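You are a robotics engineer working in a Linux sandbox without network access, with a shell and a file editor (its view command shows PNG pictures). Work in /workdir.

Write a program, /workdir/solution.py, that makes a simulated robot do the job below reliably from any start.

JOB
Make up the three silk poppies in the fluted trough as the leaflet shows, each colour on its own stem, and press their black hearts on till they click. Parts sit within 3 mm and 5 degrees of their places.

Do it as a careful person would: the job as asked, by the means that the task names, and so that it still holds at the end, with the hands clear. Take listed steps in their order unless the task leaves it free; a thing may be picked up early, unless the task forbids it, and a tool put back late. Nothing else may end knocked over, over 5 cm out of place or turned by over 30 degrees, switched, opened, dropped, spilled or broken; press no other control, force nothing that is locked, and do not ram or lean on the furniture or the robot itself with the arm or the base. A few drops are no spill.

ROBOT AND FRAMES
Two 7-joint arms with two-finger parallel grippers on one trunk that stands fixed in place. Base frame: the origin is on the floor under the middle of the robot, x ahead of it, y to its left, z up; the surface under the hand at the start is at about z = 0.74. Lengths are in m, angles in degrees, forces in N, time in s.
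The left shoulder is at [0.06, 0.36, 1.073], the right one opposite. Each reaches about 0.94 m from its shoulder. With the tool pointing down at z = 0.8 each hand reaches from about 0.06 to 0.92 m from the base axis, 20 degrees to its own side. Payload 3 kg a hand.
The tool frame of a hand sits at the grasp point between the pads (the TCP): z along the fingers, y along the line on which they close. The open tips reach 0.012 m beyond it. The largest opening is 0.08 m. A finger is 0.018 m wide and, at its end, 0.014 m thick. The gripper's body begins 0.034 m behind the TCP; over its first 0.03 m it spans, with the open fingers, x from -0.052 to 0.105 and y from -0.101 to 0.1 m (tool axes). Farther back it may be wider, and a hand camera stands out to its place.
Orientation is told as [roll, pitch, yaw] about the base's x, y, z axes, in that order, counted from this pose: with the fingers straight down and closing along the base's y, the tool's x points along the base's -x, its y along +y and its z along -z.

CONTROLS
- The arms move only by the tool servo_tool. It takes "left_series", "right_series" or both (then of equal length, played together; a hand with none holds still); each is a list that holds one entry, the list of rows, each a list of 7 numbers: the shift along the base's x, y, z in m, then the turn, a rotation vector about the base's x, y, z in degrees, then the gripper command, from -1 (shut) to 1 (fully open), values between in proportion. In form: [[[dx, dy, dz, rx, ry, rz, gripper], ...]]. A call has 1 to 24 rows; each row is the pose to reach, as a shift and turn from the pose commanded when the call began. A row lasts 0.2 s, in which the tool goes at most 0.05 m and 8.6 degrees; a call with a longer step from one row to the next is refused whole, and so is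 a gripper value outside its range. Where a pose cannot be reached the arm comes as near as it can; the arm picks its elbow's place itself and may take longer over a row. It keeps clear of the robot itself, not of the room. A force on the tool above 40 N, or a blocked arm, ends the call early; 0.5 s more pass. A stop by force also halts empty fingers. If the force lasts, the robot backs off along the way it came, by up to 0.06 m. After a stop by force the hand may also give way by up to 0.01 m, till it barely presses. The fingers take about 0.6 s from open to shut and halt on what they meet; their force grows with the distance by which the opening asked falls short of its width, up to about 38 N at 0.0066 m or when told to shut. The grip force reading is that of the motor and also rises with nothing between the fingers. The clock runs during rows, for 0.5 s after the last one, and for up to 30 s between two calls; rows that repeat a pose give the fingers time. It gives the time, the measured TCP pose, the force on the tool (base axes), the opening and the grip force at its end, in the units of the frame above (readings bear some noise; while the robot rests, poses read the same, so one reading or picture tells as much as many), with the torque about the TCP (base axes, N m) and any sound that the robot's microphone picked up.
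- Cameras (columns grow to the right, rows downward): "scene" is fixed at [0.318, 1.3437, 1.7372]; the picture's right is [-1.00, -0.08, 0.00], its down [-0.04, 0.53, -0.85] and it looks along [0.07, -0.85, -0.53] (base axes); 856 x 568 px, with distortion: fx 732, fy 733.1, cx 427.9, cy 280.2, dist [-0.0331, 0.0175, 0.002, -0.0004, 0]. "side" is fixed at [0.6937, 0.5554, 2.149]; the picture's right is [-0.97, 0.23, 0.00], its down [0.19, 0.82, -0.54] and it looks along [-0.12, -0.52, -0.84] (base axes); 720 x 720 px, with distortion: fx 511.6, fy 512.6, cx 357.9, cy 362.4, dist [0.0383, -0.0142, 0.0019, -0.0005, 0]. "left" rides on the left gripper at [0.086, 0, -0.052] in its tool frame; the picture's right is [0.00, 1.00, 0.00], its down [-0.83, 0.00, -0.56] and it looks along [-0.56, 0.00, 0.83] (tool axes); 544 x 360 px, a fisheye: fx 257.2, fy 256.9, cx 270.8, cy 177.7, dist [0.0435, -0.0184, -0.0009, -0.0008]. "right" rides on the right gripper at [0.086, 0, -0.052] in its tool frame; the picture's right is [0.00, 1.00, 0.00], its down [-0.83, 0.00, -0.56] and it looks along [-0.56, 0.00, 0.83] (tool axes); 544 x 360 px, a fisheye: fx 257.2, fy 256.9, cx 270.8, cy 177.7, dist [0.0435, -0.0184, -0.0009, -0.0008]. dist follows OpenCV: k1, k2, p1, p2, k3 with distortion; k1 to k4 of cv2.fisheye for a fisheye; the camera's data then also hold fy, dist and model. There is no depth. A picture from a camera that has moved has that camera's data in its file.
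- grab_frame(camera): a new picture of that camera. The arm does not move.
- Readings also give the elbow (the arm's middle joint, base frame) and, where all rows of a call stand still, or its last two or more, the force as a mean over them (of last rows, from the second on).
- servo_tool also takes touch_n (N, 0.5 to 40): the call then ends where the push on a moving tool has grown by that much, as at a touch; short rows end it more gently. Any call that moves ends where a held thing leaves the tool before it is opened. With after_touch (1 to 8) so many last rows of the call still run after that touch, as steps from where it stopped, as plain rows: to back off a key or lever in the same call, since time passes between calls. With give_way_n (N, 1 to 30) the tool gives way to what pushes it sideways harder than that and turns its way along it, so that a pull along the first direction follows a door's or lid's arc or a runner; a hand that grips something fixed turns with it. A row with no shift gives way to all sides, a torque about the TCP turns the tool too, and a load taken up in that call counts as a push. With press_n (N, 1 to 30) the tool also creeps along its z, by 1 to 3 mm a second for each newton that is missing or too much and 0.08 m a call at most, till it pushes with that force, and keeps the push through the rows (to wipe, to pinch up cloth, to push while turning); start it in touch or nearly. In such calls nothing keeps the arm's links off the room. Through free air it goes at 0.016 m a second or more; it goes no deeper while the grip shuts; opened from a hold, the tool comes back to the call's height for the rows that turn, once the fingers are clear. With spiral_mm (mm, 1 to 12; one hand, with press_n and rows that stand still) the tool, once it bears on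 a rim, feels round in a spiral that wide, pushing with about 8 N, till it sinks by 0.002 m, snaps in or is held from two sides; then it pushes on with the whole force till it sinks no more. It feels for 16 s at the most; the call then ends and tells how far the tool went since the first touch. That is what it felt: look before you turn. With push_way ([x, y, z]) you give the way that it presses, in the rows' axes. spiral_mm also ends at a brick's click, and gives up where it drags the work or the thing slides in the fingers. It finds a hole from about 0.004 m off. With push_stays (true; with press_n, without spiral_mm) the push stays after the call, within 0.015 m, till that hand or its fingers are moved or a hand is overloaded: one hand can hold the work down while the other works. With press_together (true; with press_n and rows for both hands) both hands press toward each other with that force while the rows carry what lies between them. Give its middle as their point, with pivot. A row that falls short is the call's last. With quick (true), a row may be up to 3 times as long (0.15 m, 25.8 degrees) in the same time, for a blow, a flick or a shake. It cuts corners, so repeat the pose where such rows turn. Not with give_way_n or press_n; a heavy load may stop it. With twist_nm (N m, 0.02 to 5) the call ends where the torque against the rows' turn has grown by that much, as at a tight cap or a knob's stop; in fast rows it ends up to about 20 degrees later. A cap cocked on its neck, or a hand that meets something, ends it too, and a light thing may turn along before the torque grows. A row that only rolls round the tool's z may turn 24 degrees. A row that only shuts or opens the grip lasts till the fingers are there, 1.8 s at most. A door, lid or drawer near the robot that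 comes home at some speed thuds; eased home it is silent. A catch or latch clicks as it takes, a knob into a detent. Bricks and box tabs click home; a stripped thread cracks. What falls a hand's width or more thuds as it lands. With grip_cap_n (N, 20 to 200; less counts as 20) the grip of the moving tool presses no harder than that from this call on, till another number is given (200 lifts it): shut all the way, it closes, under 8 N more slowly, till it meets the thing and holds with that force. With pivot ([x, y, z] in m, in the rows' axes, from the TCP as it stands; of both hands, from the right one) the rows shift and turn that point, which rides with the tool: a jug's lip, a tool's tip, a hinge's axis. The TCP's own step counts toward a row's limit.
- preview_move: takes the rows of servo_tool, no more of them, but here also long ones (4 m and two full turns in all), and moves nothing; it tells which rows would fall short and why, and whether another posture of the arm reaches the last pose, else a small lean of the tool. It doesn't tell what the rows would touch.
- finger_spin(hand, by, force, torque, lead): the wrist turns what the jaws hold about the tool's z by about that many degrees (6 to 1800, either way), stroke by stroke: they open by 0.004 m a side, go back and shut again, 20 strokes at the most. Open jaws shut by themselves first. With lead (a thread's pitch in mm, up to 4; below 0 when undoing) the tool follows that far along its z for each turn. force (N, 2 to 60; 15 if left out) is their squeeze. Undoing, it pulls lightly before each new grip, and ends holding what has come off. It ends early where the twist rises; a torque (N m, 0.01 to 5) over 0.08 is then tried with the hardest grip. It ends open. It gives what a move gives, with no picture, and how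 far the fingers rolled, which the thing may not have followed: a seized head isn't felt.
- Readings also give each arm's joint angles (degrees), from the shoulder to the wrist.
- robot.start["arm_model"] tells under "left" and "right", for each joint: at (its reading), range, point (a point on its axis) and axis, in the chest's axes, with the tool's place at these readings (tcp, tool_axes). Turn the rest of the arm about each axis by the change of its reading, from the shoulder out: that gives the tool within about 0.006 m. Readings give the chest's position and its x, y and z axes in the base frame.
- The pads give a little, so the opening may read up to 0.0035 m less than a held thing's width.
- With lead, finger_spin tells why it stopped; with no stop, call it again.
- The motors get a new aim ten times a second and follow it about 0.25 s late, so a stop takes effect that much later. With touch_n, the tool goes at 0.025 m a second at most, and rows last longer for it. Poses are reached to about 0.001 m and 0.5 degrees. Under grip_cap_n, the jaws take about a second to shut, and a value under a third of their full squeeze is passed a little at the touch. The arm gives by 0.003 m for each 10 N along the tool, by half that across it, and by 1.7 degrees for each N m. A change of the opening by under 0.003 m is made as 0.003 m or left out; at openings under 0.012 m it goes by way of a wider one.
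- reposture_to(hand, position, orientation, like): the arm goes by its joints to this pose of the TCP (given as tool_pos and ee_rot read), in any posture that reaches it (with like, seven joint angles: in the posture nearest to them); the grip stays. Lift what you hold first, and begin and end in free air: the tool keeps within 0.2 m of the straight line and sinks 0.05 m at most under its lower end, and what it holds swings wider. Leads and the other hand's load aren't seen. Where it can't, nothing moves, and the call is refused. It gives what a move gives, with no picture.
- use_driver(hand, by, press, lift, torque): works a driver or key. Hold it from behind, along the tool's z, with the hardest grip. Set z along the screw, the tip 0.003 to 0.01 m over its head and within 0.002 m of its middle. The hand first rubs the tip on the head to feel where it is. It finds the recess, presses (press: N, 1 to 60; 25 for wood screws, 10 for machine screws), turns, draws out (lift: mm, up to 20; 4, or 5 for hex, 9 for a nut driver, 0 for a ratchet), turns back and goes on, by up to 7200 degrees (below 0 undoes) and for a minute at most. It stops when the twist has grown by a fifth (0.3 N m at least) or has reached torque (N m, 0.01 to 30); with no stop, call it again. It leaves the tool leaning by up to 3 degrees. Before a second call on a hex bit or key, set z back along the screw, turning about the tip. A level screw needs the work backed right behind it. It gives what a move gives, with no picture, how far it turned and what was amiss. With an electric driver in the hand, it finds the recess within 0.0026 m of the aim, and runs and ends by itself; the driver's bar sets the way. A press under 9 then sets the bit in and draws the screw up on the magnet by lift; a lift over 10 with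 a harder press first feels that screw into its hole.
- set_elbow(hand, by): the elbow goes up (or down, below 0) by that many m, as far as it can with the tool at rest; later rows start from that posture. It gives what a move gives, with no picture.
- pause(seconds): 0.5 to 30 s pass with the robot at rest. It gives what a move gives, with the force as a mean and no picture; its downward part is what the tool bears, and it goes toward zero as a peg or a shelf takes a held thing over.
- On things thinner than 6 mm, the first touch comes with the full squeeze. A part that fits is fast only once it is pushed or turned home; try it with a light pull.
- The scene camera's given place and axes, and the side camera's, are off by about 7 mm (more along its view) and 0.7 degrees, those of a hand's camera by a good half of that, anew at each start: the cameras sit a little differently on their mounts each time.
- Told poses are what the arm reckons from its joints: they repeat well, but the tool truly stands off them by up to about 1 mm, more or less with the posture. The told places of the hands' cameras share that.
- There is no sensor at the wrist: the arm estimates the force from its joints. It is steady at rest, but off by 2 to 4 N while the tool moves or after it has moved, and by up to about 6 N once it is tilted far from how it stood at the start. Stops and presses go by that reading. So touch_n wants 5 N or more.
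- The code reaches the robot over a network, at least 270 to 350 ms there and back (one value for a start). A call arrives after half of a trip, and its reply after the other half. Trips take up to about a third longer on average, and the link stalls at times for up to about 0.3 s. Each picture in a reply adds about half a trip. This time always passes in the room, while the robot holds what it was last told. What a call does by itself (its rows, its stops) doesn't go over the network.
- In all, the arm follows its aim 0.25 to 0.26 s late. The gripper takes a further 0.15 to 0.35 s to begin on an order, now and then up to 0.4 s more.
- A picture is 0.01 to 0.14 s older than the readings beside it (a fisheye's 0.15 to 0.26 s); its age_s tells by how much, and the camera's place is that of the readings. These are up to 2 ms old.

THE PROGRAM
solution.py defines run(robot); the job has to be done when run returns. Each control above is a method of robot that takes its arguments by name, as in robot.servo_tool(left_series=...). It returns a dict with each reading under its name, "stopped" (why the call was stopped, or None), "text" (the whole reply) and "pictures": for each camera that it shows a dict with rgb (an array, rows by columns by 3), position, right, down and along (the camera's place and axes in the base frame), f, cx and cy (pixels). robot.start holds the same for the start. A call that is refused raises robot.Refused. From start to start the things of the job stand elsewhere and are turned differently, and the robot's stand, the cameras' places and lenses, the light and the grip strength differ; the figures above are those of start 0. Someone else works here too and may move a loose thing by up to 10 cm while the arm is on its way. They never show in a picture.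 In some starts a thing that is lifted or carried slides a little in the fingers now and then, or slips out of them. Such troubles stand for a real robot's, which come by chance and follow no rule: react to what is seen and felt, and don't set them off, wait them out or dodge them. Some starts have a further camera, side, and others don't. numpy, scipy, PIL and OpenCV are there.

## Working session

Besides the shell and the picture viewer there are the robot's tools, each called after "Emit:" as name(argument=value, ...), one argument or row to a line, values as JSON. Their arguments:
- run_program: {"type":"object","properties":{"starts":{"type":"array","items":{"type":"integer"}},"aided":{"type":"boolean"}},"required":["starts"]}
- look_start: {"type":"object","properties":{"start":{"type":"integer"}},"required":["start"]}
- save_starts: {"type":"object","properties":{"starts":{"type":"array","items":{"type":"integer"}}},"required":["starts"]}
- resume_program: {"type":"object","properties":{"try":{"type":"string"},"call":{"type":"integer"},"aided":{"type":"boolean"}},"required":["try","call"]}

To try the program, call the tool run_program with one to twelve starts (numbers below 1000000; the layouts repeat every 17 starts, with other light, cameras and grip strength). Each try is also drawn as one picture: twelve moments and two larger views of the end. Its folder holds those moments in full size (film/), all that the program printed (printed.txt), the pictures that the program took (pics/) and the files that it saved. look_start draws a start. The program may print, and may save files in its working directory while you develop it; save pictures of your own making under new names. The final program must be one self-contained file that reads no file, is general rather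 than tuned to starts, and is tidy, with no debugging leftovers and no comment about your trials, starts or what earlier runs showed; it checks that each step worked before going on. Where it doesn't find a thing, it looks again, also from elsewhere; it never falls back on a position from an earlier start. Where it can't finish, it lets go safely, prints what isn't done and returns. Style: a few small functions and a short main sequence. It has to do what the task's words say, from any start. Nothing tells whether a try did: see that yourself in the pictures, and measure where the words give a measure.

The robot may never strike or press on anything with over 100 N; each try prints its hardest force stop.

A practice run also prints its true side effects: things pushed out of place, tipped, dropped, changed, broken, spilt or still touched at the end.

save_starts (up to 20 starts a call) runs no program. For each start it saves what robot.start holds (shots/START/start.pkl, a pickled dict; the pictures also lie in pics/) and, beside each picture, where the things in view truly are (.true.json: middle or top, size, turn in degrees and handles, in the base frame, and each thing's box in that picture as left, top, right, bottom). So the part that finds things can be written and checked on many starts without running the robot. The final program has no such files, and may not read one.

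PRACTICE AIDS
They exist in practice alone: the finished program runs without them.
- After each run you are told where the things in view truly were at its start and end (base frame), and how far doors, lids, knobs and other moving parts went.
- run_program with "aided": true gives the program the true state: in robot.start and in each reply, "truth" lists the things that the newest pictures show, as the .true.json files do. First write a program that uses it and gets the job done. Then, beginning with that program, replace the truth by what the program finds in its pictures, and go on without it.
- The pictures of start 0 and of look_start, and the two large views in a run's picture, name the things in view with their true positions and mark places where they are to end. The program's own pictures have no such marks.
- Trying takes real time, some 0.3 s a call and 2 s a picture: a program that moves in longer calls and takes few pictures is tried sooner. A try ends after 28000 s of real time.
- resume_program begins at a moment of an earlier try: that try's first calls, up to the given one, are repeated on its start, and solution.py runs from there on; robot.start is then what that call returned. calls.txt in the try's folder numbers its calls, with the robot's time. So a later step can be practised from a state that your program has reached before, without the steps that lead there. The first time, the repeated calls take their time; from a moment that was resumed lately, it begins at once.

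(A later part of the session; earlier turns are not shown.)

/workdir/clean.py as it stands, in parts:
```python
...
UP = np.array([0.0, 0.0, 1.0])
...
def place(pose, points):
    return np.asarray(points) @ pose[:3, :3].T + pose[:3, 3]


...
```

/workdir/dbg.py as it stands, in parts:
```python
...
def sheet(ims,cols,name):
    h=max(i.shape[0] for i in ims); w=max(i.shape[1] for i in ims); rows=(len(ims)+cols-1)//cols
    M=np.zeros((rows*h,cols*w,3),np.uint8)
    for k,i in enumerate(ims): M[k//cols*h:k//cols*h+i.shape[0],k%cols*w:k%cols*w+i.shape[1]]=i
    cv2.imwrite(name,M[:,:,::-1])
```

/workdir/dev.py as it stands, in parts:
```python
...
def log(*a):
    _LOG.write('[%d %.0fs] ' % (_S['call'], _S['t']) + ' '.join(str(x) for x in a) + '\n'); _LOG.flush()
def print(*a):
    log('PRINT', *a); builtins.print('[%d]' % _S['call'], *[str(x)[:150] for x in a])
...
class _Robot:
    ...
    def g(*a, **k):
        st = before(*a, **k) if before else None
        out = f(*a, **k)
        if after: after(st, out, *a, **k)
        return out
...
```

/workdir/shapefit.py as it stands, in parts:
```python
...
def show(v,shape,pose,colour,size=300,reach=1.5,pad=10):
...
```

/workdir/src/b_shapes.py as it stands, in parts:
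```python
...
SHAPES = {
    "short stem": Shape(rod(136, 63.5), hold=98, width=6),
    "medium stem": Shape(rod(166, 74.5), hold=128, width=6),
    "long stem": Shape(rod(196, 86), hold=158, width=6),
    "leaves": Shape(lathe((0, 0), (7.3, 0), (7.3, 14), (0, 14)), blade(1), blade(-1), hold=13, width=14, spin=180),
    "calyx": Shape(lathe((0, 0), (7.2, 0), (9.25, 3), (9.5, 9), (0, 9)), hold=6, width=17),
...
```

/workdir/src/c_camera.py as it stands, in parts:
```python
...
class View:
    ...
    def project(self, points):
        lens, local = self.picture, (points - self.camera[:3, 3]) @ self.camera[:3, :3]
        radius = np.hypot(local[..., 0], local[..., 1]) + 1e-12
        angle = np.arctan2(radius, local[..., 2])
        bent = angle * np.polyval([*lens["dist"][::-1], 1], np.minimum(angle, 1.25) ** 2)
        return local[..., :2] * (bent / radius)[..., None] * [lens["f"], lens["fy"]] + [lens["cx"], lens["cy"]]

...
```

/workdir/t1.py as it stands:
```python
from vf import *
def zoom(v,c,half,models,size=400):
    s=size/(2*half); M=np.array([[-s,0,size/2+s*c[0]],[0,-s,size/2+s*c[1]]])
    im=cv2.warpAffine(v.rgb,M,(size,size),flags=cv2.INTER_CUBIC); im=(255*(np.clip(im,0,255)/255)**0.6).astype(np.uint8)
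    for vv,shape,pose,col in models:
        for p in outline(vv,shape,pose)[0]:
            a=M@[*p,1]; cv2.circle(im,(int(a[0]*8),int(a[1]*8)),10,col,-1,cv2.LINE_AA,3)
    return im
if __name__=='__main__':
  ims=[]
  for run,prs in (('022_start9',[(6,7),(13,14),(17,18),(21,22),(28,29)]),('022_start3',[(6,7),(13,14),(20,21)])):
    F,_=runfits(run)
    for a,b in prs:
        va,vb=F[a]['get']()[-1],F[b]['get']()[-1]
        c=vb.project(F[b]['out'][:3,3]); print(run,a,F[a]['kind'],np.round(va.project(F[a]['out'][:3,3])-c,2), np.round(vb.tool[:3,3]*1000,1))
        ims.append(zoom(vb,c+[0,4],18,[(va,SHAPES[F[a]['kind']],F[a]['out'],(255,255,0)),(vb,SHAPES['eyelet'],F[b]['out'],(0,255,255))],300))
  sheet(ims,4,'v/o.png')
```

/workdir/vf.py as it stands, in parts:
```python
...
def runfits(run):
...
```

Emit:
run_program(
  starts=[9,3,1,6],
)

```text
start 9: the program ran to its end; ended at 1381 s after 692 calls; force stops 3, the hardest at 42 N; side effects: poppy heart1 is still touched; picture: runs/023_start9/film.png
truly, at the start (base frame, m): fluted trough middle [0.713, -0.034, 0.767], turned -102.0 degrees; short stem middle [0.86, 0.198, 0.812], turned -90.0 degrees; leaf pair middle [0.791, 0.153, 0.748], turned -77.0 degrees; flower calyx middle [0.603, 0.04, 0.744], turned -98.0 degrees; wide petal ring middle [0.785, -0.326, 0.748], turned -73.0 degrees; small petal cup middle [0.595, -0.417, 0.751], turned -95.0 degrees; long stem middle [0.86, 0.299, 0.842], turned -90.0 degrees; leaf pair middle [0.748, 0.253, 0.748], turned -49.0 degrees; flower calyx middle [0.744, 0.139, 0.744], turned -63.0 degrees; wide petal ring middle [0.855, -0.457, 0.748], turned -43.0 degrees; small petal cup middle [0.599, -0.208, 0.751], turned -39.0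 degrees; medium stem middle [0.86, 0.247, 0.827], turned -90.0 degrees; leaf pair middle [0.671, 0.389, 0.748], turned 2.0 degrees; flower calyx middle [0.671, 0.213, 0.744], turned -27.0 degrees; wide petal ring middle [0.773, -0.217, 0.748], turned -15.0 degrees; small petal cup middle [0.589, -0.337, 0.751], turned -32.0 degrees
truly, at the end (base frame, m): fluted trough middle [0.713, -0.034, 0.767], turned -102.0 degrees; short stem middle [0.731, 0.049, 0.826], turned -126.0 degrees; leaf pair middle [0.731, 0.049, 0.83], turned -73.0 degrees; flower calyx middle [0.696, -0.117, 0.901], turned -133.0 degrees; wide petal ring middle [0.731, 0.049, 0.884], turned -102.0 degrees; small petal cup middle [0.73, 0.049, 0.892], turned -138.0 degrees; long stem middle [0.713, -0.034, 0.856], turned -115.0 degrees; leaf pair middle [0.713, -0.034, 0.854], turned -80.0 degrees; flower calyx middle [0.731, 0.049, 0.871], turned -1.0 degrees; wide petal ring middle [0.713, -0.034, 0.944], turned -29.0 degrees; small petal cup middle [0.713, -0.034, 0.952], turned 25.0 degrees; medium stem middle [0.695, -0.117, 0.841], turned 166.0 degrees; leaf pair middle [0.695, -0.117, 0.842], turned -89.0 degrees; flower calyx middle [0.713, -0.034, 0.931], turned -46.0 degrees; wide petal ring middle [0.696, -0.117, 0.914], turned -29.0 degrees; small petal cup middle [0.696, -0.117, 0.922], turned 78.0 degrees
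[163] blue poppy, calyx: the left arm stopped: stopped in row 3 (left hand): the force on the tool passed its limit at 42 N (the readings are from after the
[181] blue poppy, calyx: the green calyx is not where it was
[223] cream poppy, calyx: the left arm stopped: stopped in row 3 (left hand): the force on the tool passed its limit at 40 N (the readings are from after th
[243] cream poppy, calyx: the left arm stopped: stopped in row 3 (left hand): the force on the tool passed its limit at 40 N (the readings are from after th
[474] cream poppy, cup: the cream cup does not go in
[556] blue poppy, heart: the black heart is not where it was
[584] blue poppy, heart: the green tip for heart is not where it was
[602] blue poppy, heart: the green tip for heart is not where it was
[620] blue poppy, heart: the green tip for heart is not where it was
[640] blue poppy, heart: the green tip for heart is not where it was
[658] blue poppy, heart: the green tip for heart is not where it was
[676] blue poppy, heart: the green tip for heart is not where it was
[690] Not finished: the heart of the blue poppy is not in place
calls 692 sim 1380.4 real 1375 me[1.2, 0.0] lo[1.2, 0.0] sh le le le ca ca ca ri[1.2, 0.0] ri[0.0, -1.1] ri cu cuNone cuNone cu cu[-1.2, 0.0] he

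start 3: the program ran to its end; ended at 1251 s after 639 calls; force stops 3, the hardest at 44 N; side effects: poppy heart0 on the floor; picture: runs/023_start3/film.png
truly, at the start (base frame, m): fluted trough middle [0.731, -0.046, 0.767], turned -102.0 degrees; short stem middle [0.86, 0.198, 0.812], turned -90.0 degrees; leaf pair middle [0.76, 0.159, 0.748], turned -63.0 degrees; flower calyx middle [0.673, 0.182, 0.744], turned -81.0 degrees; wide petal ring middle [0.822, -0.33, 0.748], turned -73.0 degrees; small petal cup middle [0.611, -0.379, 0.751], turned -54.0 degrees; long stem middle [0.86, 0.299, 0.842], turned -90.0 degrees; leaf pair middle [0.754, 0.245, 0.748], turned -14.0 degrees; flower calyx middle [0.628, 0.179, 0.744], turned 0.0 degrees; wide petal ring middle [0.84, -0.448, 0.748], turned -62.0 degrees; small petal cup middle [0.608, -0.112, 0.751], turned -4.0 degrees; medium stem middle [0.86, 0.247, 0.827], turned -90.0 degrees; leaf pair middle [0.657, 0.348, 0.748], turned 5.0 degrees; flower calyx middle [0.773, 0.302, 0.744], turned -15.0 degrees; wide petal ring middle [0.78, -0.239, 0.748], turned -34.0 degrees; small petal cup middle [0.659, -0.304, 0.751], turned 34.0 degrees
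truly, at the end (base frame, m): fluted trough middle [0.731, -0.046, 0.767], turned -102.0 degrees; short stem middle [0.748, 0.037, 0.826], turned -122.0 degrees; leaf pair middle [0.748, 0.037, 0.83], turned -79.0 degrees; flower calyx middle [0.748, 0.037, 0.871], turned -29.0 degrees; wide petal ring middle [0.748, 0.037, 0.884], turned -174.0 degrees; small petal cup middle [0.748, 0.037, 0.892], turned -140.0 degrees; long stem middle [0.731, -0.046, 0.856], turned -113.0 degrees; leaf pair middle [0.731, -0.046, 0.854], turned -78.0 degrees; flower calyx middle [0.731, -0.046, 0.931], turned -46.0 degrees; wide petal ring middle [0.732, -0.046, 0.944], turned -29.0 degrees; small petal cup middle [0.731, -0.046, 0.952], turned 5.0 degrees; medium stem middle [0.714, -0.13, 0.841], turned 165.0 degrees; leaf pair middle [0.714, -0.13, 0.842], turned -68.0 degrees; flower calyx middle [0.714, -0.13, 0.901], turned -83.0 degrees; wide petal ring middle [0.714, -0.13, 0.914], turned -28.0 degrees; small petal cup middle [0.714, -0.13, 0.922], turned 83.0 degrees
[163] blue poppy, calyx: the left arm stopped: stopped in row 3 (left hand): the force on the tool passed its limit at 40 N (the readings are from after the
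[183] blue poppy, calyx: the left arm stopped: stopped in row 3 (left hand): the force on the tool passed its limit at 44 N (the readings are from after the
[231] cream poppy, calyx: the left arm stopped: stopped in row 3 (left hand): the force on the tool passed its limit at 40 N (the readings are from after th
[273] red poppy, calyx: the green calyx is not where it was
[450] red poppy, cup: the green tip for cup is not where it was
[547] blue poppy, heart: the black heart does not go in
[578] blue poppy, heart: the black heart is not where it was
[606] blue poppy, heart: the green tip for heart is not where it was
[627] blue poppy, heart: the green tip for heart is not where it was
[637] Not finished: the right arm stopped: stopped in row 5 (right hand): the held thing left the tool; the commanded pose is now the measured one
Traceback (most recent call last):
  File "solution.py", line 1078, in run
    try: _run(_Robot(robot))
         ~~~~^^^^^^^^^^^^^^^
  File "solution.py", line 1017, in run
    travel(bench, arm, rest_pose(arm))
    ~~~~~~^^^^^^^^^^^^^^^^^^^^^^^^^^^^
  File "solution.py", line 660, in travel
    arm.arrive(*route, gap=gap)
    ~~~~~~~~~~^^^^^^^^^^^^^^^^^
  File "solution.py", line 483, in arrive
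    raise Trouble(f"the {self.held} has left the fingers")
<run_path>.Trouble: the black heart has left the fingers

calls 639 sim 1250.7 real 1270 me lo[1.2, -0.0] sh[1.2, -0.0] le le le ca[-1.2, -0.0] ca ca ri ri ri cu cu cu heNone heNone he

start 1: the program ran to its end; ended at 1191 s after 629 calls; force stops 1, the hardest at 40 N; side effects: poppy heart2 is still touched; picture: runs/023_start1/film.png
truly, at the start (base frame, m): fluted trough middle [0.799, -0.043, 0.767], turned -76.0 degrees; short stem middle [0.86, 0.198, 0.812], turned -90.0 degrees; leaf pair middle [0.776, 0.145, 0.748], turned -75.0 degrees; flower calyx middle [0.719, 0.172, 0.744], turned -102.0 degrees; wide petal ring middle [0.874, -0.225, 0.748], turned -92.0 degrees; small petal cup middle [0.607, -0.33, 0.751], turned -54.0 degrees; long stem middle [0.86, 0.299, 0.842], turned -90.0 degrees; leaf pair middle [0.8, 0.265, 0.748], turned -13.0 degrees; flower calyx middle [0.647, 0.251, 0.744], turned -2.0 degrees; wide petal ring middle [0.781, -0.43, 0.748], turned -58.0 degrees; small petal cup middle [0.673, -0.206, 0.751], turned -12.0 degrees; medium stem middle [0.86, 0.247, 0.827], turned -90.0 degrees; leaf pair middle [0.768, 0.363, 0.748], turned -12.0 degrees; flower calyx middle [0.689, 0.315, 0.744], turned 4.0 degrees; wide petal ring middle [0.797, -0.245, 0.748], turned 6.0 degrees; small petal cup middle [0.678, -0.371, 0.751], turned -5.0 degrees
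truly, at the end (base frame, m): fluted trough middle [0.799, -0.043, 0.767], turned -76.0 degrees; short stem middle [0.778, 0.04, 0.826], turned -102.0 degrees; leaf pair middle [0.779, 0.04, 0.83], turned -46.0 degrees; flower calyx middle [0.819, -0.125, 0.901], turned -114.0 degrees; wide petal ring middle [0.778, 0.039, 0.884], turned -147.0 degrees; small petal cup middle [0.779, 0.04, 0.892], turned -114.0 degrees; long stem middle [0.798, -0.043, 0.856], turned -113.0 degrees; leaf pair middle [0.798, -0.043, 0.854], turned -54.0 degrees; flower calyx middle [0.799, -0.043, 0.931], turned -18.0 degrees; wide petal ring middle [0.798, -0.043, 0.944], turned -5.0 degrees; small petal cup middle [0.798, -0.043, 0.952], turned -41.0 degrees; medium stem middle [0.82, -0.125, 0.841], turned 162.0 degrees; leaf pair middle [0.819, -0.125, 0.842], turned -51.0 degrees; flower calyx middle [0.778, 0.039, 0.871], turned -35.0 degrees; wide petal ring middle [0.819, -0.125, 0.914], turned 66.0 degrees; small petal cup middle [0.82, -0.126, 0.922], turned 30.0 degrees
[238] cream poppy, calyx: the left arm stopped: stopped in row 3 (left hand): the force on the tool passed its limit at 40 N (the readings are from after th
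[491] blue poppy, heart: the black heart is not where it was
[536] blue poppy, heart: the green tip for heart is not where it was
[555] blue poppy, heart: the green tip for heart is not where it was
[574] blue poppy, heart: the green tip for heart is not where it was
[593] blue poppy, heart: the green tip for heart is not where it was
[612] blue poppy, heart: the green tip for heart is not where it was
[627] Not finished: the heart of the blue poppy is not in place
calls 629 sim 1191.2 real 1111 me me[1.2, 0.0] lo sh le le le ca ca ca[-1.2, 0.0] ri[-1.2, 0.0] ri ri cu[1.2, -0.0] cu cu[-1.2, 0.0] he

start 6: the program ran to its end; ended at 361 s after 212 calls; force stops 0; side effects: none; picture: runs/023_start6/film.png
truly, at the start (base frame, m): fluted trough middle [0.782, -0.044, 0.767], turned -91.0 degrees; short stem middle [0.86, 0.198, 0.812], turned -90.0 degrees; leaf pair middle [0.794, 0.134, 0.748], turned -91.0 degrees; flower calyx middle [0.714, 0.056, 0.744], turned -87.0 degrees; wide petal ring middle [0.829, -0.309, 0.748], turned -79.0 degrees; small petal cup middle [0.609, -0.425, 0.751], turned -86.0 degrees; long stem middle [0.86, 0.299, 0.842], turned -90.0 degrees; leaf pair middle [0.804, 0.249, 0.748], turned -64.0 degrees; flower calyx middle [0.715, 0.231, 0.744], turned -60.0 degrees; wide petal ring middle [0.897, -0.43, 0.748], turned -33.0 degrees; small petal cup middle [0.615, -0.184, 0.751], turned -51.0 degrees; medium stem middle [0.86, 0.247, 0.827], turned -90.0 degrees; leaf pair middle [0.787, 0.397, 0.748], turned 4.0 degrees; flower calyx middle [0.594, 0.176, 0.744], turned -10.0 degrees; wide petal ring middle [0.811, -0.212, 0.748], turned -3.0 degrees; small petal cup middle [0.653, -0.262, 0.751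], turned -13.0 degrees
truly, at the end (base frame, m): fluted trough middle [0.782, -0.044, 0.767], turned -91.0 degrees; short stem middle [0.86, 0.198, 0.812], turned -90.0 degrees; leaf pair middle [0.794, 0.134, 0.748], turned -91.0 degrees; flower calyx middle [0.714, 0.056, 0.744], turned -87.0 degrees; wide petal ring middle [0.829, -0.309, 0.748], turned -79.0 degrees; small petal cup middle [0.609, -0.425, 0.751], turned -86.0 degrees; long stem middle [0.694, 0.225, 0.746], turned -133.0 degrees; leaf pair middle [0.804, 0.249, 0.748], turned -64.0 degrees; flower calyx middle [0.715, 0.231, 0.744], turned -60.0 degrees; wide petal ring middle [0.897, -0.43, 0.748], turned -33.0 degrees; small petal cup middle [0.615, -0.184, 0.751], turned -51.0 degrees; medium stem middle [0.781, -0.128, 0.841], turned 161.0 degrees; leaf pair middle [0.787, 0.397, 0.748], turned 4.0 degrees; flower calyx middle [0.594, 0.176, 0.744], turned -10.0 degrees; wide petal ring middle [0.811, -0.212, 0.748], turned -3.0 degrees; small petal cup middle [0.653, -0.262, 0.751], turned -13.0 degrees
[110] cream poppy, stem: the green long stem does not go in
[125] cream poppy, stem: the left arm stopped: stopped in row 5 (left hand): the held thing left the tool; the commanded pose is now the measured one
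[140] cream poppy, stem: the stem for the cream poppy is not to be seen
[154] cream poppy, stem: the stem for the cream poppy is not to be seen
[168] cream poppy, stem: the stem for the cream poppy is not to be seen
[182] cream poppy, stem: the stem for the cream poppy is not to be seen
[196] cream poppy, stem: the stem for the cream poppy is not to be seen
[210] Not finished: the stem of the cream poppy is not in place
calls 212 sim 361.3 real 329 me loNone loNone
```

```bash
cd /workdir && cat > lg.sh <<'E'
#!/bin/sh
# lg.sh RUN from to
awk -F'[[ ]' -v a=$2 -v b=$3 '$2+0>=a && $2+0<=b' runs/$1/log.txt | sed 's/green //; s/the commanded pose now.*//' | cut -c1-${4:-150}
E
chmod +x lg.sh; ./lg.sh 023_start9 150 182; ./lg.sh 023_start9 205 225; echo;  ./lg.sh 023_start6 36 125
```

```text
[150 278s]   grip leaves 3 [0.0, -0.1, -19.2] rot[-0.1, 0.3, -179.7] d [-0.0, -0.0, 0.0] share 0.61 gap 14.3
[150 278s]   locate tip for leaves 3 [731.4, 49.3, 892.6] y0.0 l0.0 d [-0.7, -0.4, -1.4] share 0.49
[152 281s]    lag -0.3 F [0.9, 2.3, -1.5]
[153 283s]   PECK leaves [0, 0]
[157 290s]   SEAT leaves [732.5, 50.0, 821.8] y107.2 l0.4 d [1.2, 0.6, -1.7] score 0.61 share 0.79 yaw err 4.5
[157 290s] PICK calyx left [603.4, 40.8, 739.2] y-1.0 l0.0 h-33 t15 room 24
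[161 309s]   locate calyx 2 [604.0, 40.1, 739.0] y-1.0 l0.0 d [0.6, -0.7, -0.2] share 1.00
[163 313s]    ! stopped in row 3 (left hand): the force on the tool passed its limit at 42 N (the readings are from after the stop); the commanded pos
[163 313s] PRINT blue poppy, calyx: the left arm stopped: stopped in row 3 (left hand): the force on the tool passed its limit at 42 N (the readings a
[177 332s] SURVEY trough [711.6, -34.3, 740.0] y-102.4 l0.0 | calyx [743.7, 139.7, 739.6] y-0.5 l0.0; green calyx [603.3, 40.9, 739.5] y0.5 l0.0; gree
[177 332s] PICK calyx left [603.3, 40.9, 739.5] y0.5 l0.0 h-32 t15 room 24
[181 358s] PRINT blue poppy, calyx: the calyx is not where it was
[208 417s]   grip calyx 2 [-0.4, 0.0, -14.5] rot[0.1, -0.0, 31.8] d [-0.0, 0.0, 0.0] share 0.96 gap 16.7
[208 417s]   locate tip for calyx 2 [695.6, -116.2, 923.6] y0.0 l0.0 d [-2.0, -0.1, -0.4] share 0.80
[210 420s]   grip calyx 3 [-0.4, -0.0, -14.5] rot[0.2, -0.0, 31.8] d [-0.0, -0.0, 0.0] share 0.94 gap 16.7
[210 420s]   locate tip for calyx 3 [695.5, -116.3, 923.6] y0.0 l0.0 d [-2.1, -0.1, -0.4] share 0.80
[212 423s]    lag -0.7 F [1.6, 2.5, -0.5]
[213 425s]   PECK calyx [0, 0]
[217 431s]   SEAT calyx [694.5, -115.5, 897.2] y-34.4 l0.1 d [-1.0, 0.7, 0.2] score 0.68 share 0.76 yaw err -0.0
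[217 431s] PICK calyx left [671.5, 213.6, 739.3] y-0.2 l0.0 h-12 t15 room 23
[221 447s]   locate calyx 2 [672.5, 213.7, 739.2] y-0.2 l0.0 d [1.0, 0.0, -0.1] share 1.00
[223 451s]    ! stopped in row 3 (left hand): the force on the tool passed its limit at 40 N (the readings are from after the stop); the commanded pos
[223 451s] PRINT cream poppy, calyx: the left arm stopped: stopped in row 3 (left hand): the force on the tool passed its limit at 40 N (the readings 

[37 69s]   SEAT medium stem [782.7, -128.4, 756.6] y-100.0 l0.3 d [1.8, 0.7, -1.4] score 0.67 share 0.72 yaw err -0.0
[37 69s] PICK long stem left [860.7, 302.4, 743.6] y0.0 l2.0 h-4 t15 room 24
[41 78s]   locate long stem 2 [860.6, 301.5, 743.7] y0.0 l2.0 d [-0.1, -0.9, 0.0] share 0.89
[45 84s]   grip long stem 1 [1.6, 3.5, -165.0] rot[1.2, -0.4, 4.0] d [2.2, -1.6, 0.0] share 0.90 gap 6.2
[46 86s]  DROP [781.0, -43.1, 758.0] y-24.0 l0.0 h-28 t14 room 24
[52 95s]   grip long stem 3 [1.0, 0.4, -165.1] rot[0.1, -0.2, 4.0] d [0.3, -3.0, -0.1] share 0.80 gap 6.2
[52 95s]   locate white eyelet 2 [781.7, -44.3, 792.5] y0.0 l0.0 d [0.6, -1.3, -0.0] share 1.00
[54 97s]   grip long stem 4 [0.7, 0.2, -165.0] rot[0.1, -0.1, 4.0] d [-0.2, -0.2, 0.0] share 0.79 gap 6.2
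[54 97s]   locate white eyelet 3 [781.7, -44.2, 792.5] y0.0 l0.0 d [0.6, -1.2, -0.0] share 0.99
[56 101s]    lag 3.8 F [-2.5, 0.9, 6.6]
[59 104s]    lag 3.9 F [0.5, 1.4, 6.3]
[62 108s]    lag 3.7 F [-1.6, 2.1, 8.0]
[65 112s]    lag 3.5 F [-1.3, 1.9, 7.2]
[68 115s]    lag 3.8 F [-0.4, 0.9, 5.7]
[69 116s]   PECK long stem None
[75 122s]   grip long stem 3 [-1.2, -0.2, -164.8] rot[-0.1, 0.7, 4.0] d [-2.5, -0.4, 0.2] share 0.83 gap 6.4
[75 122s]   locate white eyelet 2 [781.4, -44.2, 792.4] y0.0 l0.0 d [0.4, -1.1, -0.1] share 1.00
[77 125s]   grip long stem 4 [0.7, -0.2, -164.8] rot[-0.1, 0.0, 4.0] d [-0.2, 0.0, 0.0] share 0.84 gap 6.4
[77 125s]   locate white eyelet 3 [781.5, -44.1, 792.4] y0.0 l0.0 d [0.5, -1.0, -0.1] share 0.99
[79 128s]    lag 3.8 F [-0.6, 1.6, 5.3]
[82 132s]    lag 3.9 F [-1.8, 1.0, 6.4]
[85 135s]    lag 3.9 F [-2.0, 1.5, 7.1]
[88 139s]    lag 3.9 F [-0.2, 1.0, 5.1]
[91 143s]    lag 3.8 F [-2.4, 1.0, 6.9]
[94 146s]    lag 3.7 F [-1.3, 1.4, 3.3]
[97 150s]    lag 3.9 F [-1.0, 1.1, 5.5]
[100 154s]    lag 3.8 F [-1.3, 0.4, 4.3]
[103 157s]    lag 3.9 F [-0.1, 1.2, 4.1]
[106 161s]    lag 3.8 F [-2.6, 0.5, 4.5]
[109 165s]    lag 3.9 F [-0.9, 1.8, 3.9]
[110 166s]   PECK long stem None
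[110 166s] PRINT cream poppy, stem: the long stem does not go in
[124 185s] SURVEY trough [781.0, -43.1, 740.0] y-90.6 l0.0 | long stem [860.6, 301.5, 743.7] y0.0 l2.0; green short stem [860.3, 198.2, 743.7] y0.0 l0
[124 185s]  DROP [781.0, -43.1, 758.0] y-24.0 l0.0 h-28 t15 room 24
[125 196s]    ! stopped in row 5 (left hand): the held thing left the tool; the commanded pose is now the measured one ['heard: thud, thud']
[125 196s] PRINT cream poppy, stem: the left arm stopped: stopped in row 5 (left hand): the held thing left the tool; the commanded pose is now the me
```

```bash
cd /workdir && cat > t2.py <<'E'
from t1 import *
ims=[]
for run in ('023_start6','023_start9','023_start3'):
  F,name=runfits(run)
  for k,f in enumerate(F):
    if f['kind']=='long stem' and f['who']=='feel_grip' and len(f['views'])==4 and f['spread'][0]<0.5 and F[k-1]['call']!=f['call']:
        e=[g for g in F if g['call']==f['call'] and g['kind']=='eyelet'][0]
        vs=f['get'](); S=SHAPES[f['kind']]
        for v in (vs[0],vs[2]): ims.append(zoom(v,v.project(f['out'][:3,3])+[0,4],16,[(v,S,f['out'],(255,255,0))],300))
        v=vs[3]; vb=e['get']()[-1]; ims.append(zoom(v,v.project(f['out'][:3,3])+[0,4],16,[(v,S,f['out'],(255,255,0)),(vb,SHAPES['eyelet'],e['out'],(0,255,255))],300))
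        ims.append(zoom(vs[0],vs[0].project(place(f['out'],UP*.086)),16,[(vs[0],S,f['out'],(255,255,0))],300))
sheet(ims[:16],4,'v/o.png')
E
python3 t2.py
```

```text
(no output)
```

View /workdir/v/o.png

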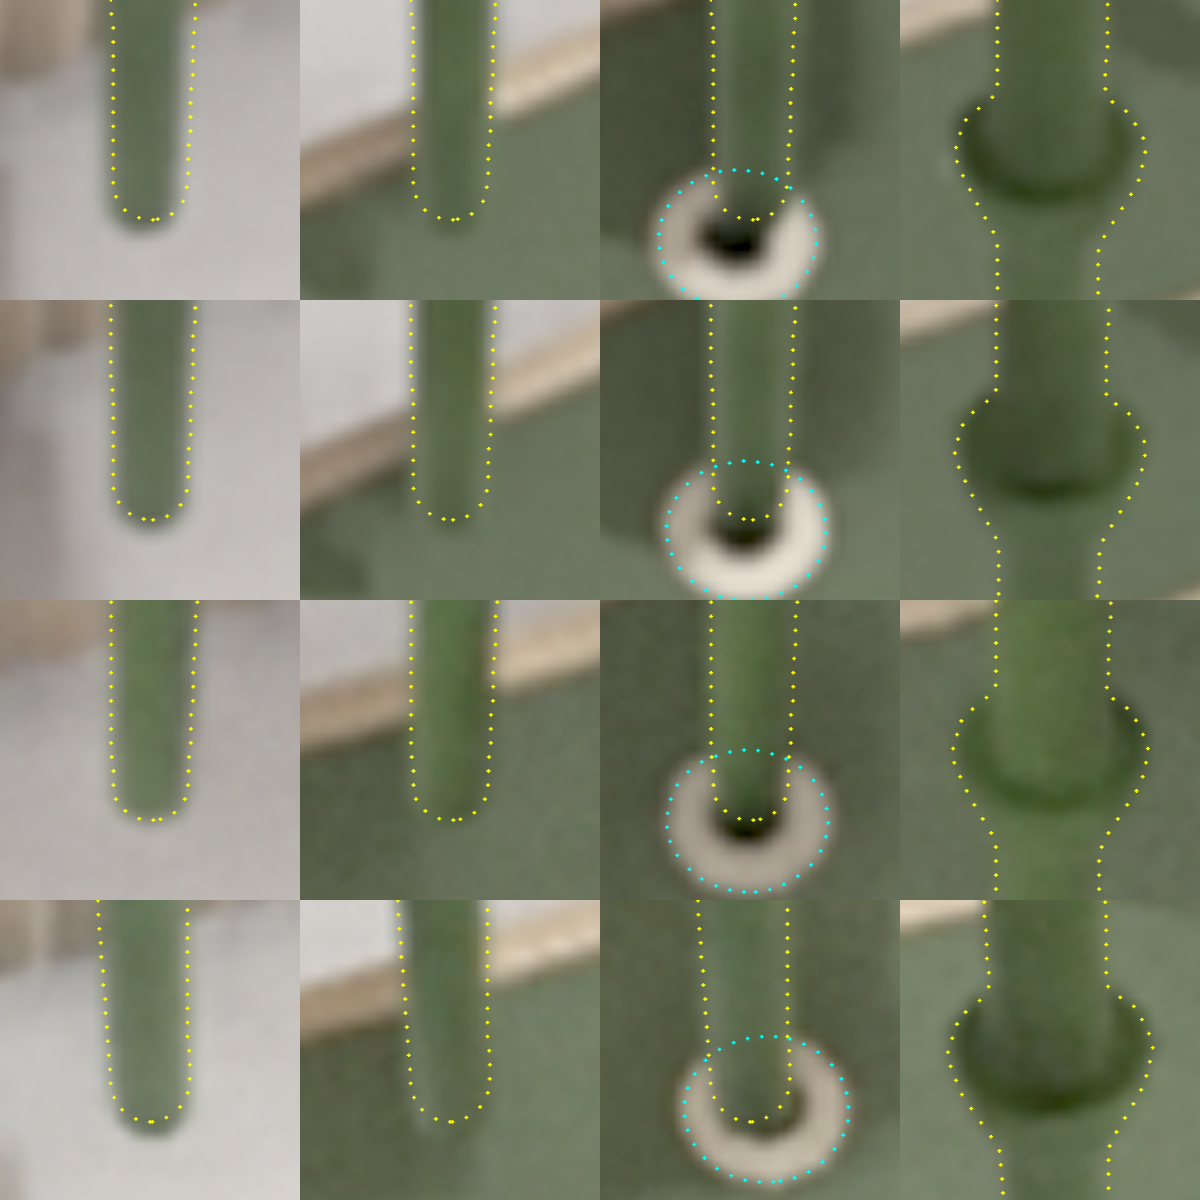

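```bash
cd /workdir && ./lg.sh 023_start9 410 585 135 | grep -v "SURVEY" | awk '/lag/{printf "%s ", $4; next}{print}'
```

```text
[413 831s]   grip cream cup 1 [-0.3, -0.2, -23.7] rot[-0.0, -0.0, -52.8] d [-0.0, -0.2, -0.2] share 0.68 gap 37.2
[414 833s]  DROP [717.4, -33.9, 943.0] y5.6 l0.0 h58 t15 room 23
[418 839s]   grip cream cup 2 [0.0, -0.0, -23.9] rot[-0.2, -1.2, -53.1] d [0.4, 0.1, -0.2] share 0.63 gap 37.2
[418 839s]   locate tip for cup 2 [712.1, -32.6, 953.2] y0.0 l0.0 d [-5.4, 1.3, -0.8] share 0.90
[420 842s]   grip cream cup 3 [1.4, 0.2, -24.5] rot[-0.9, -1.1, -54.9] d [1.8, 0.2, -0.6] share 0.59 gap 37.2
[420 842s]   locate tip for cup 3 [712.1, -32.4, 953.1] y0.0 l0.0 d [-5.4, 1.5, -0.9] share 0.91
4.0 3.8 3.9 4.1 3.9 [435 862s]   PECK cream cup None
[439 865s]   grip cream cup 2 [0.9, 0.1, -24.5] rot[-1.1, 0.3, -55.0] d [-0.1, -0.1, 0.1] share 0.62 gap 37.2
[439 865s]   locate tip for cup 2 [711.7, -32.5, 952.9] y0.0 l0.0 d [-5.7, 1.4, -1.1] share 0.91
[441 868s]   grip cream cup 3 [1.0, 0.2, -24.5] rot[-1.2, -0.0, -55.1] d [0.1, 0.1, -0.0] share 0.56 gap 37.2
[441 868s]   locate tip for cup 3 [711.8, -32.6, 952.9] y0.0 l0.0 d [-5.6, 1.3, -1.1] share 0.92
4.5 4.1 4.5 4.1 4.2 4.3 4.1 4.1 4.1 4.1 4.0 [474 910s]   PECK cream cup None
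[474 910s] PRINT cream poppy, cup: the cream cup does not go in
[489 933s]  DROP [717.4, -33.9, 943.0] y5.6 l0.0 h61 t13 room 23
[493 952s]   grip cream cup 2 [-0.4, -0.4, -30.8] rot[-0.8, 7.2, -55.8] d [-1.4, -0.6, -6.3] share 0.38 gap 35.7
[493 952s]   locate tip for cup 2 [711.6, -32.6, 952.2] y0.0 l0.0 d [-5.9, 1.3, -1.8] share 0.95
[495 954s]   grip cream cup 3 [3.3, -0.5, -30.5] rot[-0.6, 0.4, -55.4] d [-0.1, -0.1, 0.0] share 0.37 gap 35.7
[495 954s]   locate tip for cup 3 [711.4, -32.6, 952.5] y0.0 l0.0 d [-6.1, 1.3, -1.5] share 0.92
-0.6 [498 959s]   PECK cream cup [0, 0]
[502 965s]   SEAT cream cup [710.4, -34.1, 940.9] y24.5 l0.2 d [-1.0, -1.5, -0.1] score 0.47 share 0.44 yaw err 18.9
[502 965s] PICK red cup right [593.9, -416.4, 739.4] y50.0 l0.0 h-14 t15 room 24
[506 985s]   locate red cup 2 [594.4, -416.2, 739.7] y-94.2 l0.0 d [0.5, 0.2, 0.3] share 0.83
[510 991s]   grip red cup 1 [-0.8, -0.0, -24.5] rot[-0.0, 0.0, -80.6] d [0.1, -0.0, 0.0] share 0.61 gap 36.6
[511 993s]  DROP [732.1, 49.8, 883.0] y-138.4 l0.0 h-58 t15 room 16
[516 1003s]   grip red cup 2 [-1.0, -0.0, -24.3] rot[-0.1, 0.8, -81.1] d [-0.3, -0.0, 0.3] share 0.61 gap 36.6
[516 1003s]   locate tip for cup 2 [729.8, 49.2, 892.6] y0.0 l0.0 d [-2.3, -0.5, -1.4] share 0.96
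[518 1005s]   grip red cup 3 [-0.8, -0.2, -24.2] rot[-0.4, 0.7, -80.7] d [-0.1, -0.1, 0.1] share 0.51 gap 36.6
[518 1005s]   locate tip for cup 3 [729.8, 49.2, 892.6] y0.0 l0.0 d [-2.3, -0.6, -1.4] share 0.93
5.8 6.0 0.4 [527 1017s]   PECK red cup [-1.2, 0.0]
[531 1023s]   SEAT red cup [728.3, 48.8, 880.6] y-139.6 l0.2 d [-0.9, -1.4, -0.4] score 0.46 share 0.54 yaw err -1.2
[531 1023s] PICK black heart right [573.8, 147.4, 739.9] y0.1 l0.0 h44 t15 room 24
[535 1047s]   locate black heart 2 [573.7, 148.5, 739.3] y0.1 l0.0 d [-0.1, 1.1, -0.6] share 0.91
[539 1054s]   grip black heart 1 [0.4, -0.0, -27.2] rot[-0.0, -0.0, -43.9] d [0.1, -0.0, 0.1] share 0.95 gap 13.6
[540 1056s]  DROP [697.6, -116.2, 919.5] y-14.4 l0.0 h30 t15 room 24
[544 1063s]   grip black heart 2 [0.7, -0.0, -27.3] rot[-0.1, -0.8, -43.9] d [0.2, -0.0, -0.1] share 0.94 gap 13.6
[544 1063s]   locate tip for heart 2 [694.0, -115.6, 923.4] y0.0 l0.0 d [-3.6, 0.5, -0.6] share 0.79
[546 1065s]   grip black heart 3 [0.5, -0.0, -27.3] rot[-0.2, -0.7, -43.9] d [0.3, -0.0, -0.1] share 0.70 gap 13.6
[546 1065s]   locate tip for heart 3 [693.9, -115.9, 923.5] y0.0 l0.0 d [-3.7, 0.2, -0.5] share 0.62
0.3 [548 1069s]   PECK black heart [0, 0]
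[552 1074s]   SEAT black heart [693.8, -117.3, 918.1] y-14.4 l0.1 d [-0.0, -1.3, 3.1] score 0.33 share 0.38 yaw err -0.0
[556 1080s] PRINT blue poppy, heart: the black heart is not where it was
[571 1105s] PICK black heart left [617.9, 210.0, 739.9] y0.2 l0.0 h-16 t15 room 24
[575 1128s]   locate black heart 2 [619.9, 211.7, 739.8] y0.2 l0.0 d [2.0, 1.7, -0.1] share 0.92
[579 1133s]   grip black heart 1 [0.5, -0.1, -26.5] rot[0.1, -0.0, 16.1] d [0.1, -0.1, 0.0] share 0.94 gap 13.3
[580 1135s]  DROP [697.6, -116.2, 919.5] y45.6 l0.0 h30 t15 room 22
[584 1143s]   grip black heart 2 [0.6, -0.1, -26.5] rot[0.0, -0.1, 16.1] d [0.0, -0.0, 0.0] share 0.91 gap 13.3
[584 1143s] PRINT blue poppy, heart: the tip for heart is not where it was
```

```bash
cd /workdir && ./lg.sh 023_start3 438 607 135 | grep -v "SURVEY" | awk '/lag/{printf "%s ", $4; next}{print}' | awk 'NR<7 || /heart|!|PRINT/'; grep -h "SURVEY" runs/023_start3/log.txt | head -1 | tr ';' '\n' | grep heart
```

```text
[441 884s]   locate red cup 2 [600.2, 0.3, 739.9] y-48.2 l0.0 d [0.2, 0.3, -0.6] share 0.91
[445 889s]   grip red cup 1 [0.4, -0.1, -22.9] rot[0.1, -0.0, -19.6] d [0.1, -0.1, 0.1] share 0.69 gap 37.4
[446 891s]  DROP [749.5, 36.5, 883.0] y-137.5 l0.0 h-118 t20 room 21
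[450 898s]   grip red cup 2 [0.5, -0.2, -23.0] rot[0.8, -0.5, -19.3] d [0.2, -0.1, -0.2] share 0.64 gap 37.4
[450 898s] PRINT red poppy, cup: the tip for cup is not where it was
[464 918s]  DROP [749.5, 36.5, 883.0] y-137.5 l0.0 h-118 t20 room 20
[477 955s] PICK black heart right [598.5, 119.9, 739.4] y-0.3 l0.0 h40 t15 room 24
[482 985s]   locate black heart 2 [599.9, 119.7, 738.4] y-0.3 l0.0 d [1.4, -0.1, -1.0] share 0.93
[486 990s]   grip black heart 1 [0.2, 0.1, -26.2] rot[-0.1, -0.0, -39.9] d [0.0, 0.1, 0.5] share 0.86 gap 13.4
[491 998s]   grip black heart 2 [0.3, 0.0, -26.3] rot[-0.1, -0.2, -39.9] d [0.0, -0.0, -0.1] share 0.95 gap 13.4
[491 998s]   locate tip for heart 2 [715.1, -129.4, 923.6] y0.0 l0.0 d [-0.4, 0.5, -0.4] share 0.63
[493 1001s]   grip black heart 3 [0.2, 0.0, -26.3] rot[-0.1, -0.1, -39.9] d [0.1, -0.0, -0.0] share 0.78 gap 13.4
[493 1001s]   locate tip for heart 3 [714.8, -129.5, 922.1] y0.0 l0.0 d [-0.6, 0.4, -1.9] share 0.52
2.2 5.6 2.0 2.2 5.3 [508 1018s]   PECK black heart None
[512 1022s]   grip black heart 2 [0.2, 0.0, -26.2] rot[-0.1, -0.1, -39.9] d [-0.0, 0.0, 0.0] share 0.96 gap 13.4
[512 1022s]   locate tip for heart 2 [715.5, -129.0, 922.4] y0.0 l0.0 d [0.1, 0.9, -1.6] share 0.70
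[514 1024s]   grip black heart 3 [0.2, 0.0, -26.3] rot[-0.1, -0.0, -39.9] d [-0.0, -0.0, -0.0] share 0.77 gap 13.4
[514 1024s]   locate tip for heart 3 [715.7, -128.9, 922.0] y0.0 l0.0 d [0.3, 1.0, -2.0] share 0.50
5.6 5.4 5.5 5.6 5.5 5.4 2.2 5.5 5.7 5.6 5.6 [547 1063s]   PECK black heart None
[547 1063s] PRINT blue poppy, heart: the black heart does not go in
[566 1105s]   grip black heart 2 [0.3, 0.0, -26.2] rot[-0.1, -0.2, -39.9] d [0.0, 0.0, 0.0] share 0.93 gap 13.4
[566 1105s]   locate tip for heart 2 [715.3, -129.9, 923.3] y0.0 l0.0 d [-0.2, 0.0, -0.7] share 0.70
[568 1107s]   grip black heart 3 [0.2, 0.0, -26.3] rot[-0.2, -0.1, -39.9] d [0.1, -0.0, -0.0] share 0.75 gap 13.4
[568 1107s]   locate tip for heart 3 [715.3, -129.7, 922.8] y0.0 l0.0 d [-0.1, 0.2, -1.2] share 0.47
1.3 [570 1110s]   PECK black heart [0, 0]
[574 1115s]   SEAT black heart [714.3, -131.0, 917.2] y-13.5 l0.2 d [-1.0, -1.3, 2.2] score 0.42 share 0.50 yaw err -0.0
[578 1121s] PRINT blue poppy, heart: the black heart is not where it was
[593 1143s] PICK black heart right [668.7, 119.6, 739.4] y0.7 l0.0 h1 t15 room 23
[597 1170s]   locate black heart 2 [671.5, 121.0, 738.0] y0.7 l0.0 d [2.8, 1.4, -1.3] share 0.78
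[601 1174s]   grip black heart 1 [0.2, 0.0, -25.7] rot[0.2, -0.0, 0.0] d [0.0, -0.0, 0.5] share 0.86 gap 13.4
[606 1183s]   grip black heart 2 [0.2, 0.0, -25.8] rot[0.1, -0.1, 0.0] d [-0.0, -0.0, -0.1] share 0.93 gap 13.4
[606 1183s] PRINT blue poppy, heart: the tip for heart is not where it was
 black heart [583.1, 253.1, 739.3] y-0.8 l0.0
 black heart [598.5, 119.4, 739.6] y0.4 l0.0
 black heart [668.6, 119.2, 739.6] y-0.2 l0.0
```

```bash
cd /workdir && cat > t2.py <<'E'
from t1 import *
ims=[]
F,name=runfits('023_start9')
def last(call,kind,who=None): return [f for f in F if f['call']==call and f['kind']==kind][0]
for call in (413,420,495,510,518):
    f=last(call,'cup'); vs=f['get']()
    for v in (vs if len(vs)<3 else vs[1:]): ims.append(show(v,SHAPES['cup'],f['out'],f['colour'],300))
f=[f for f in F if f['call']==409]; f=max(f,key=lambda f:f['share']); print(f['share'])
for v in f['get'](): ims.append(show(v,SHAPES['cup'],f['out'],f['colour'],300))
f=last(420,'tip for cup')
for v in f['get']()[1:]: ims.append(show(v,SHAPES[f['kind']],f['out'],f['colour'],300,pad=30))
sheet(ims,4,'v/o.png')
E
python3 t2.py
```

```text
0.8741721854304636
```

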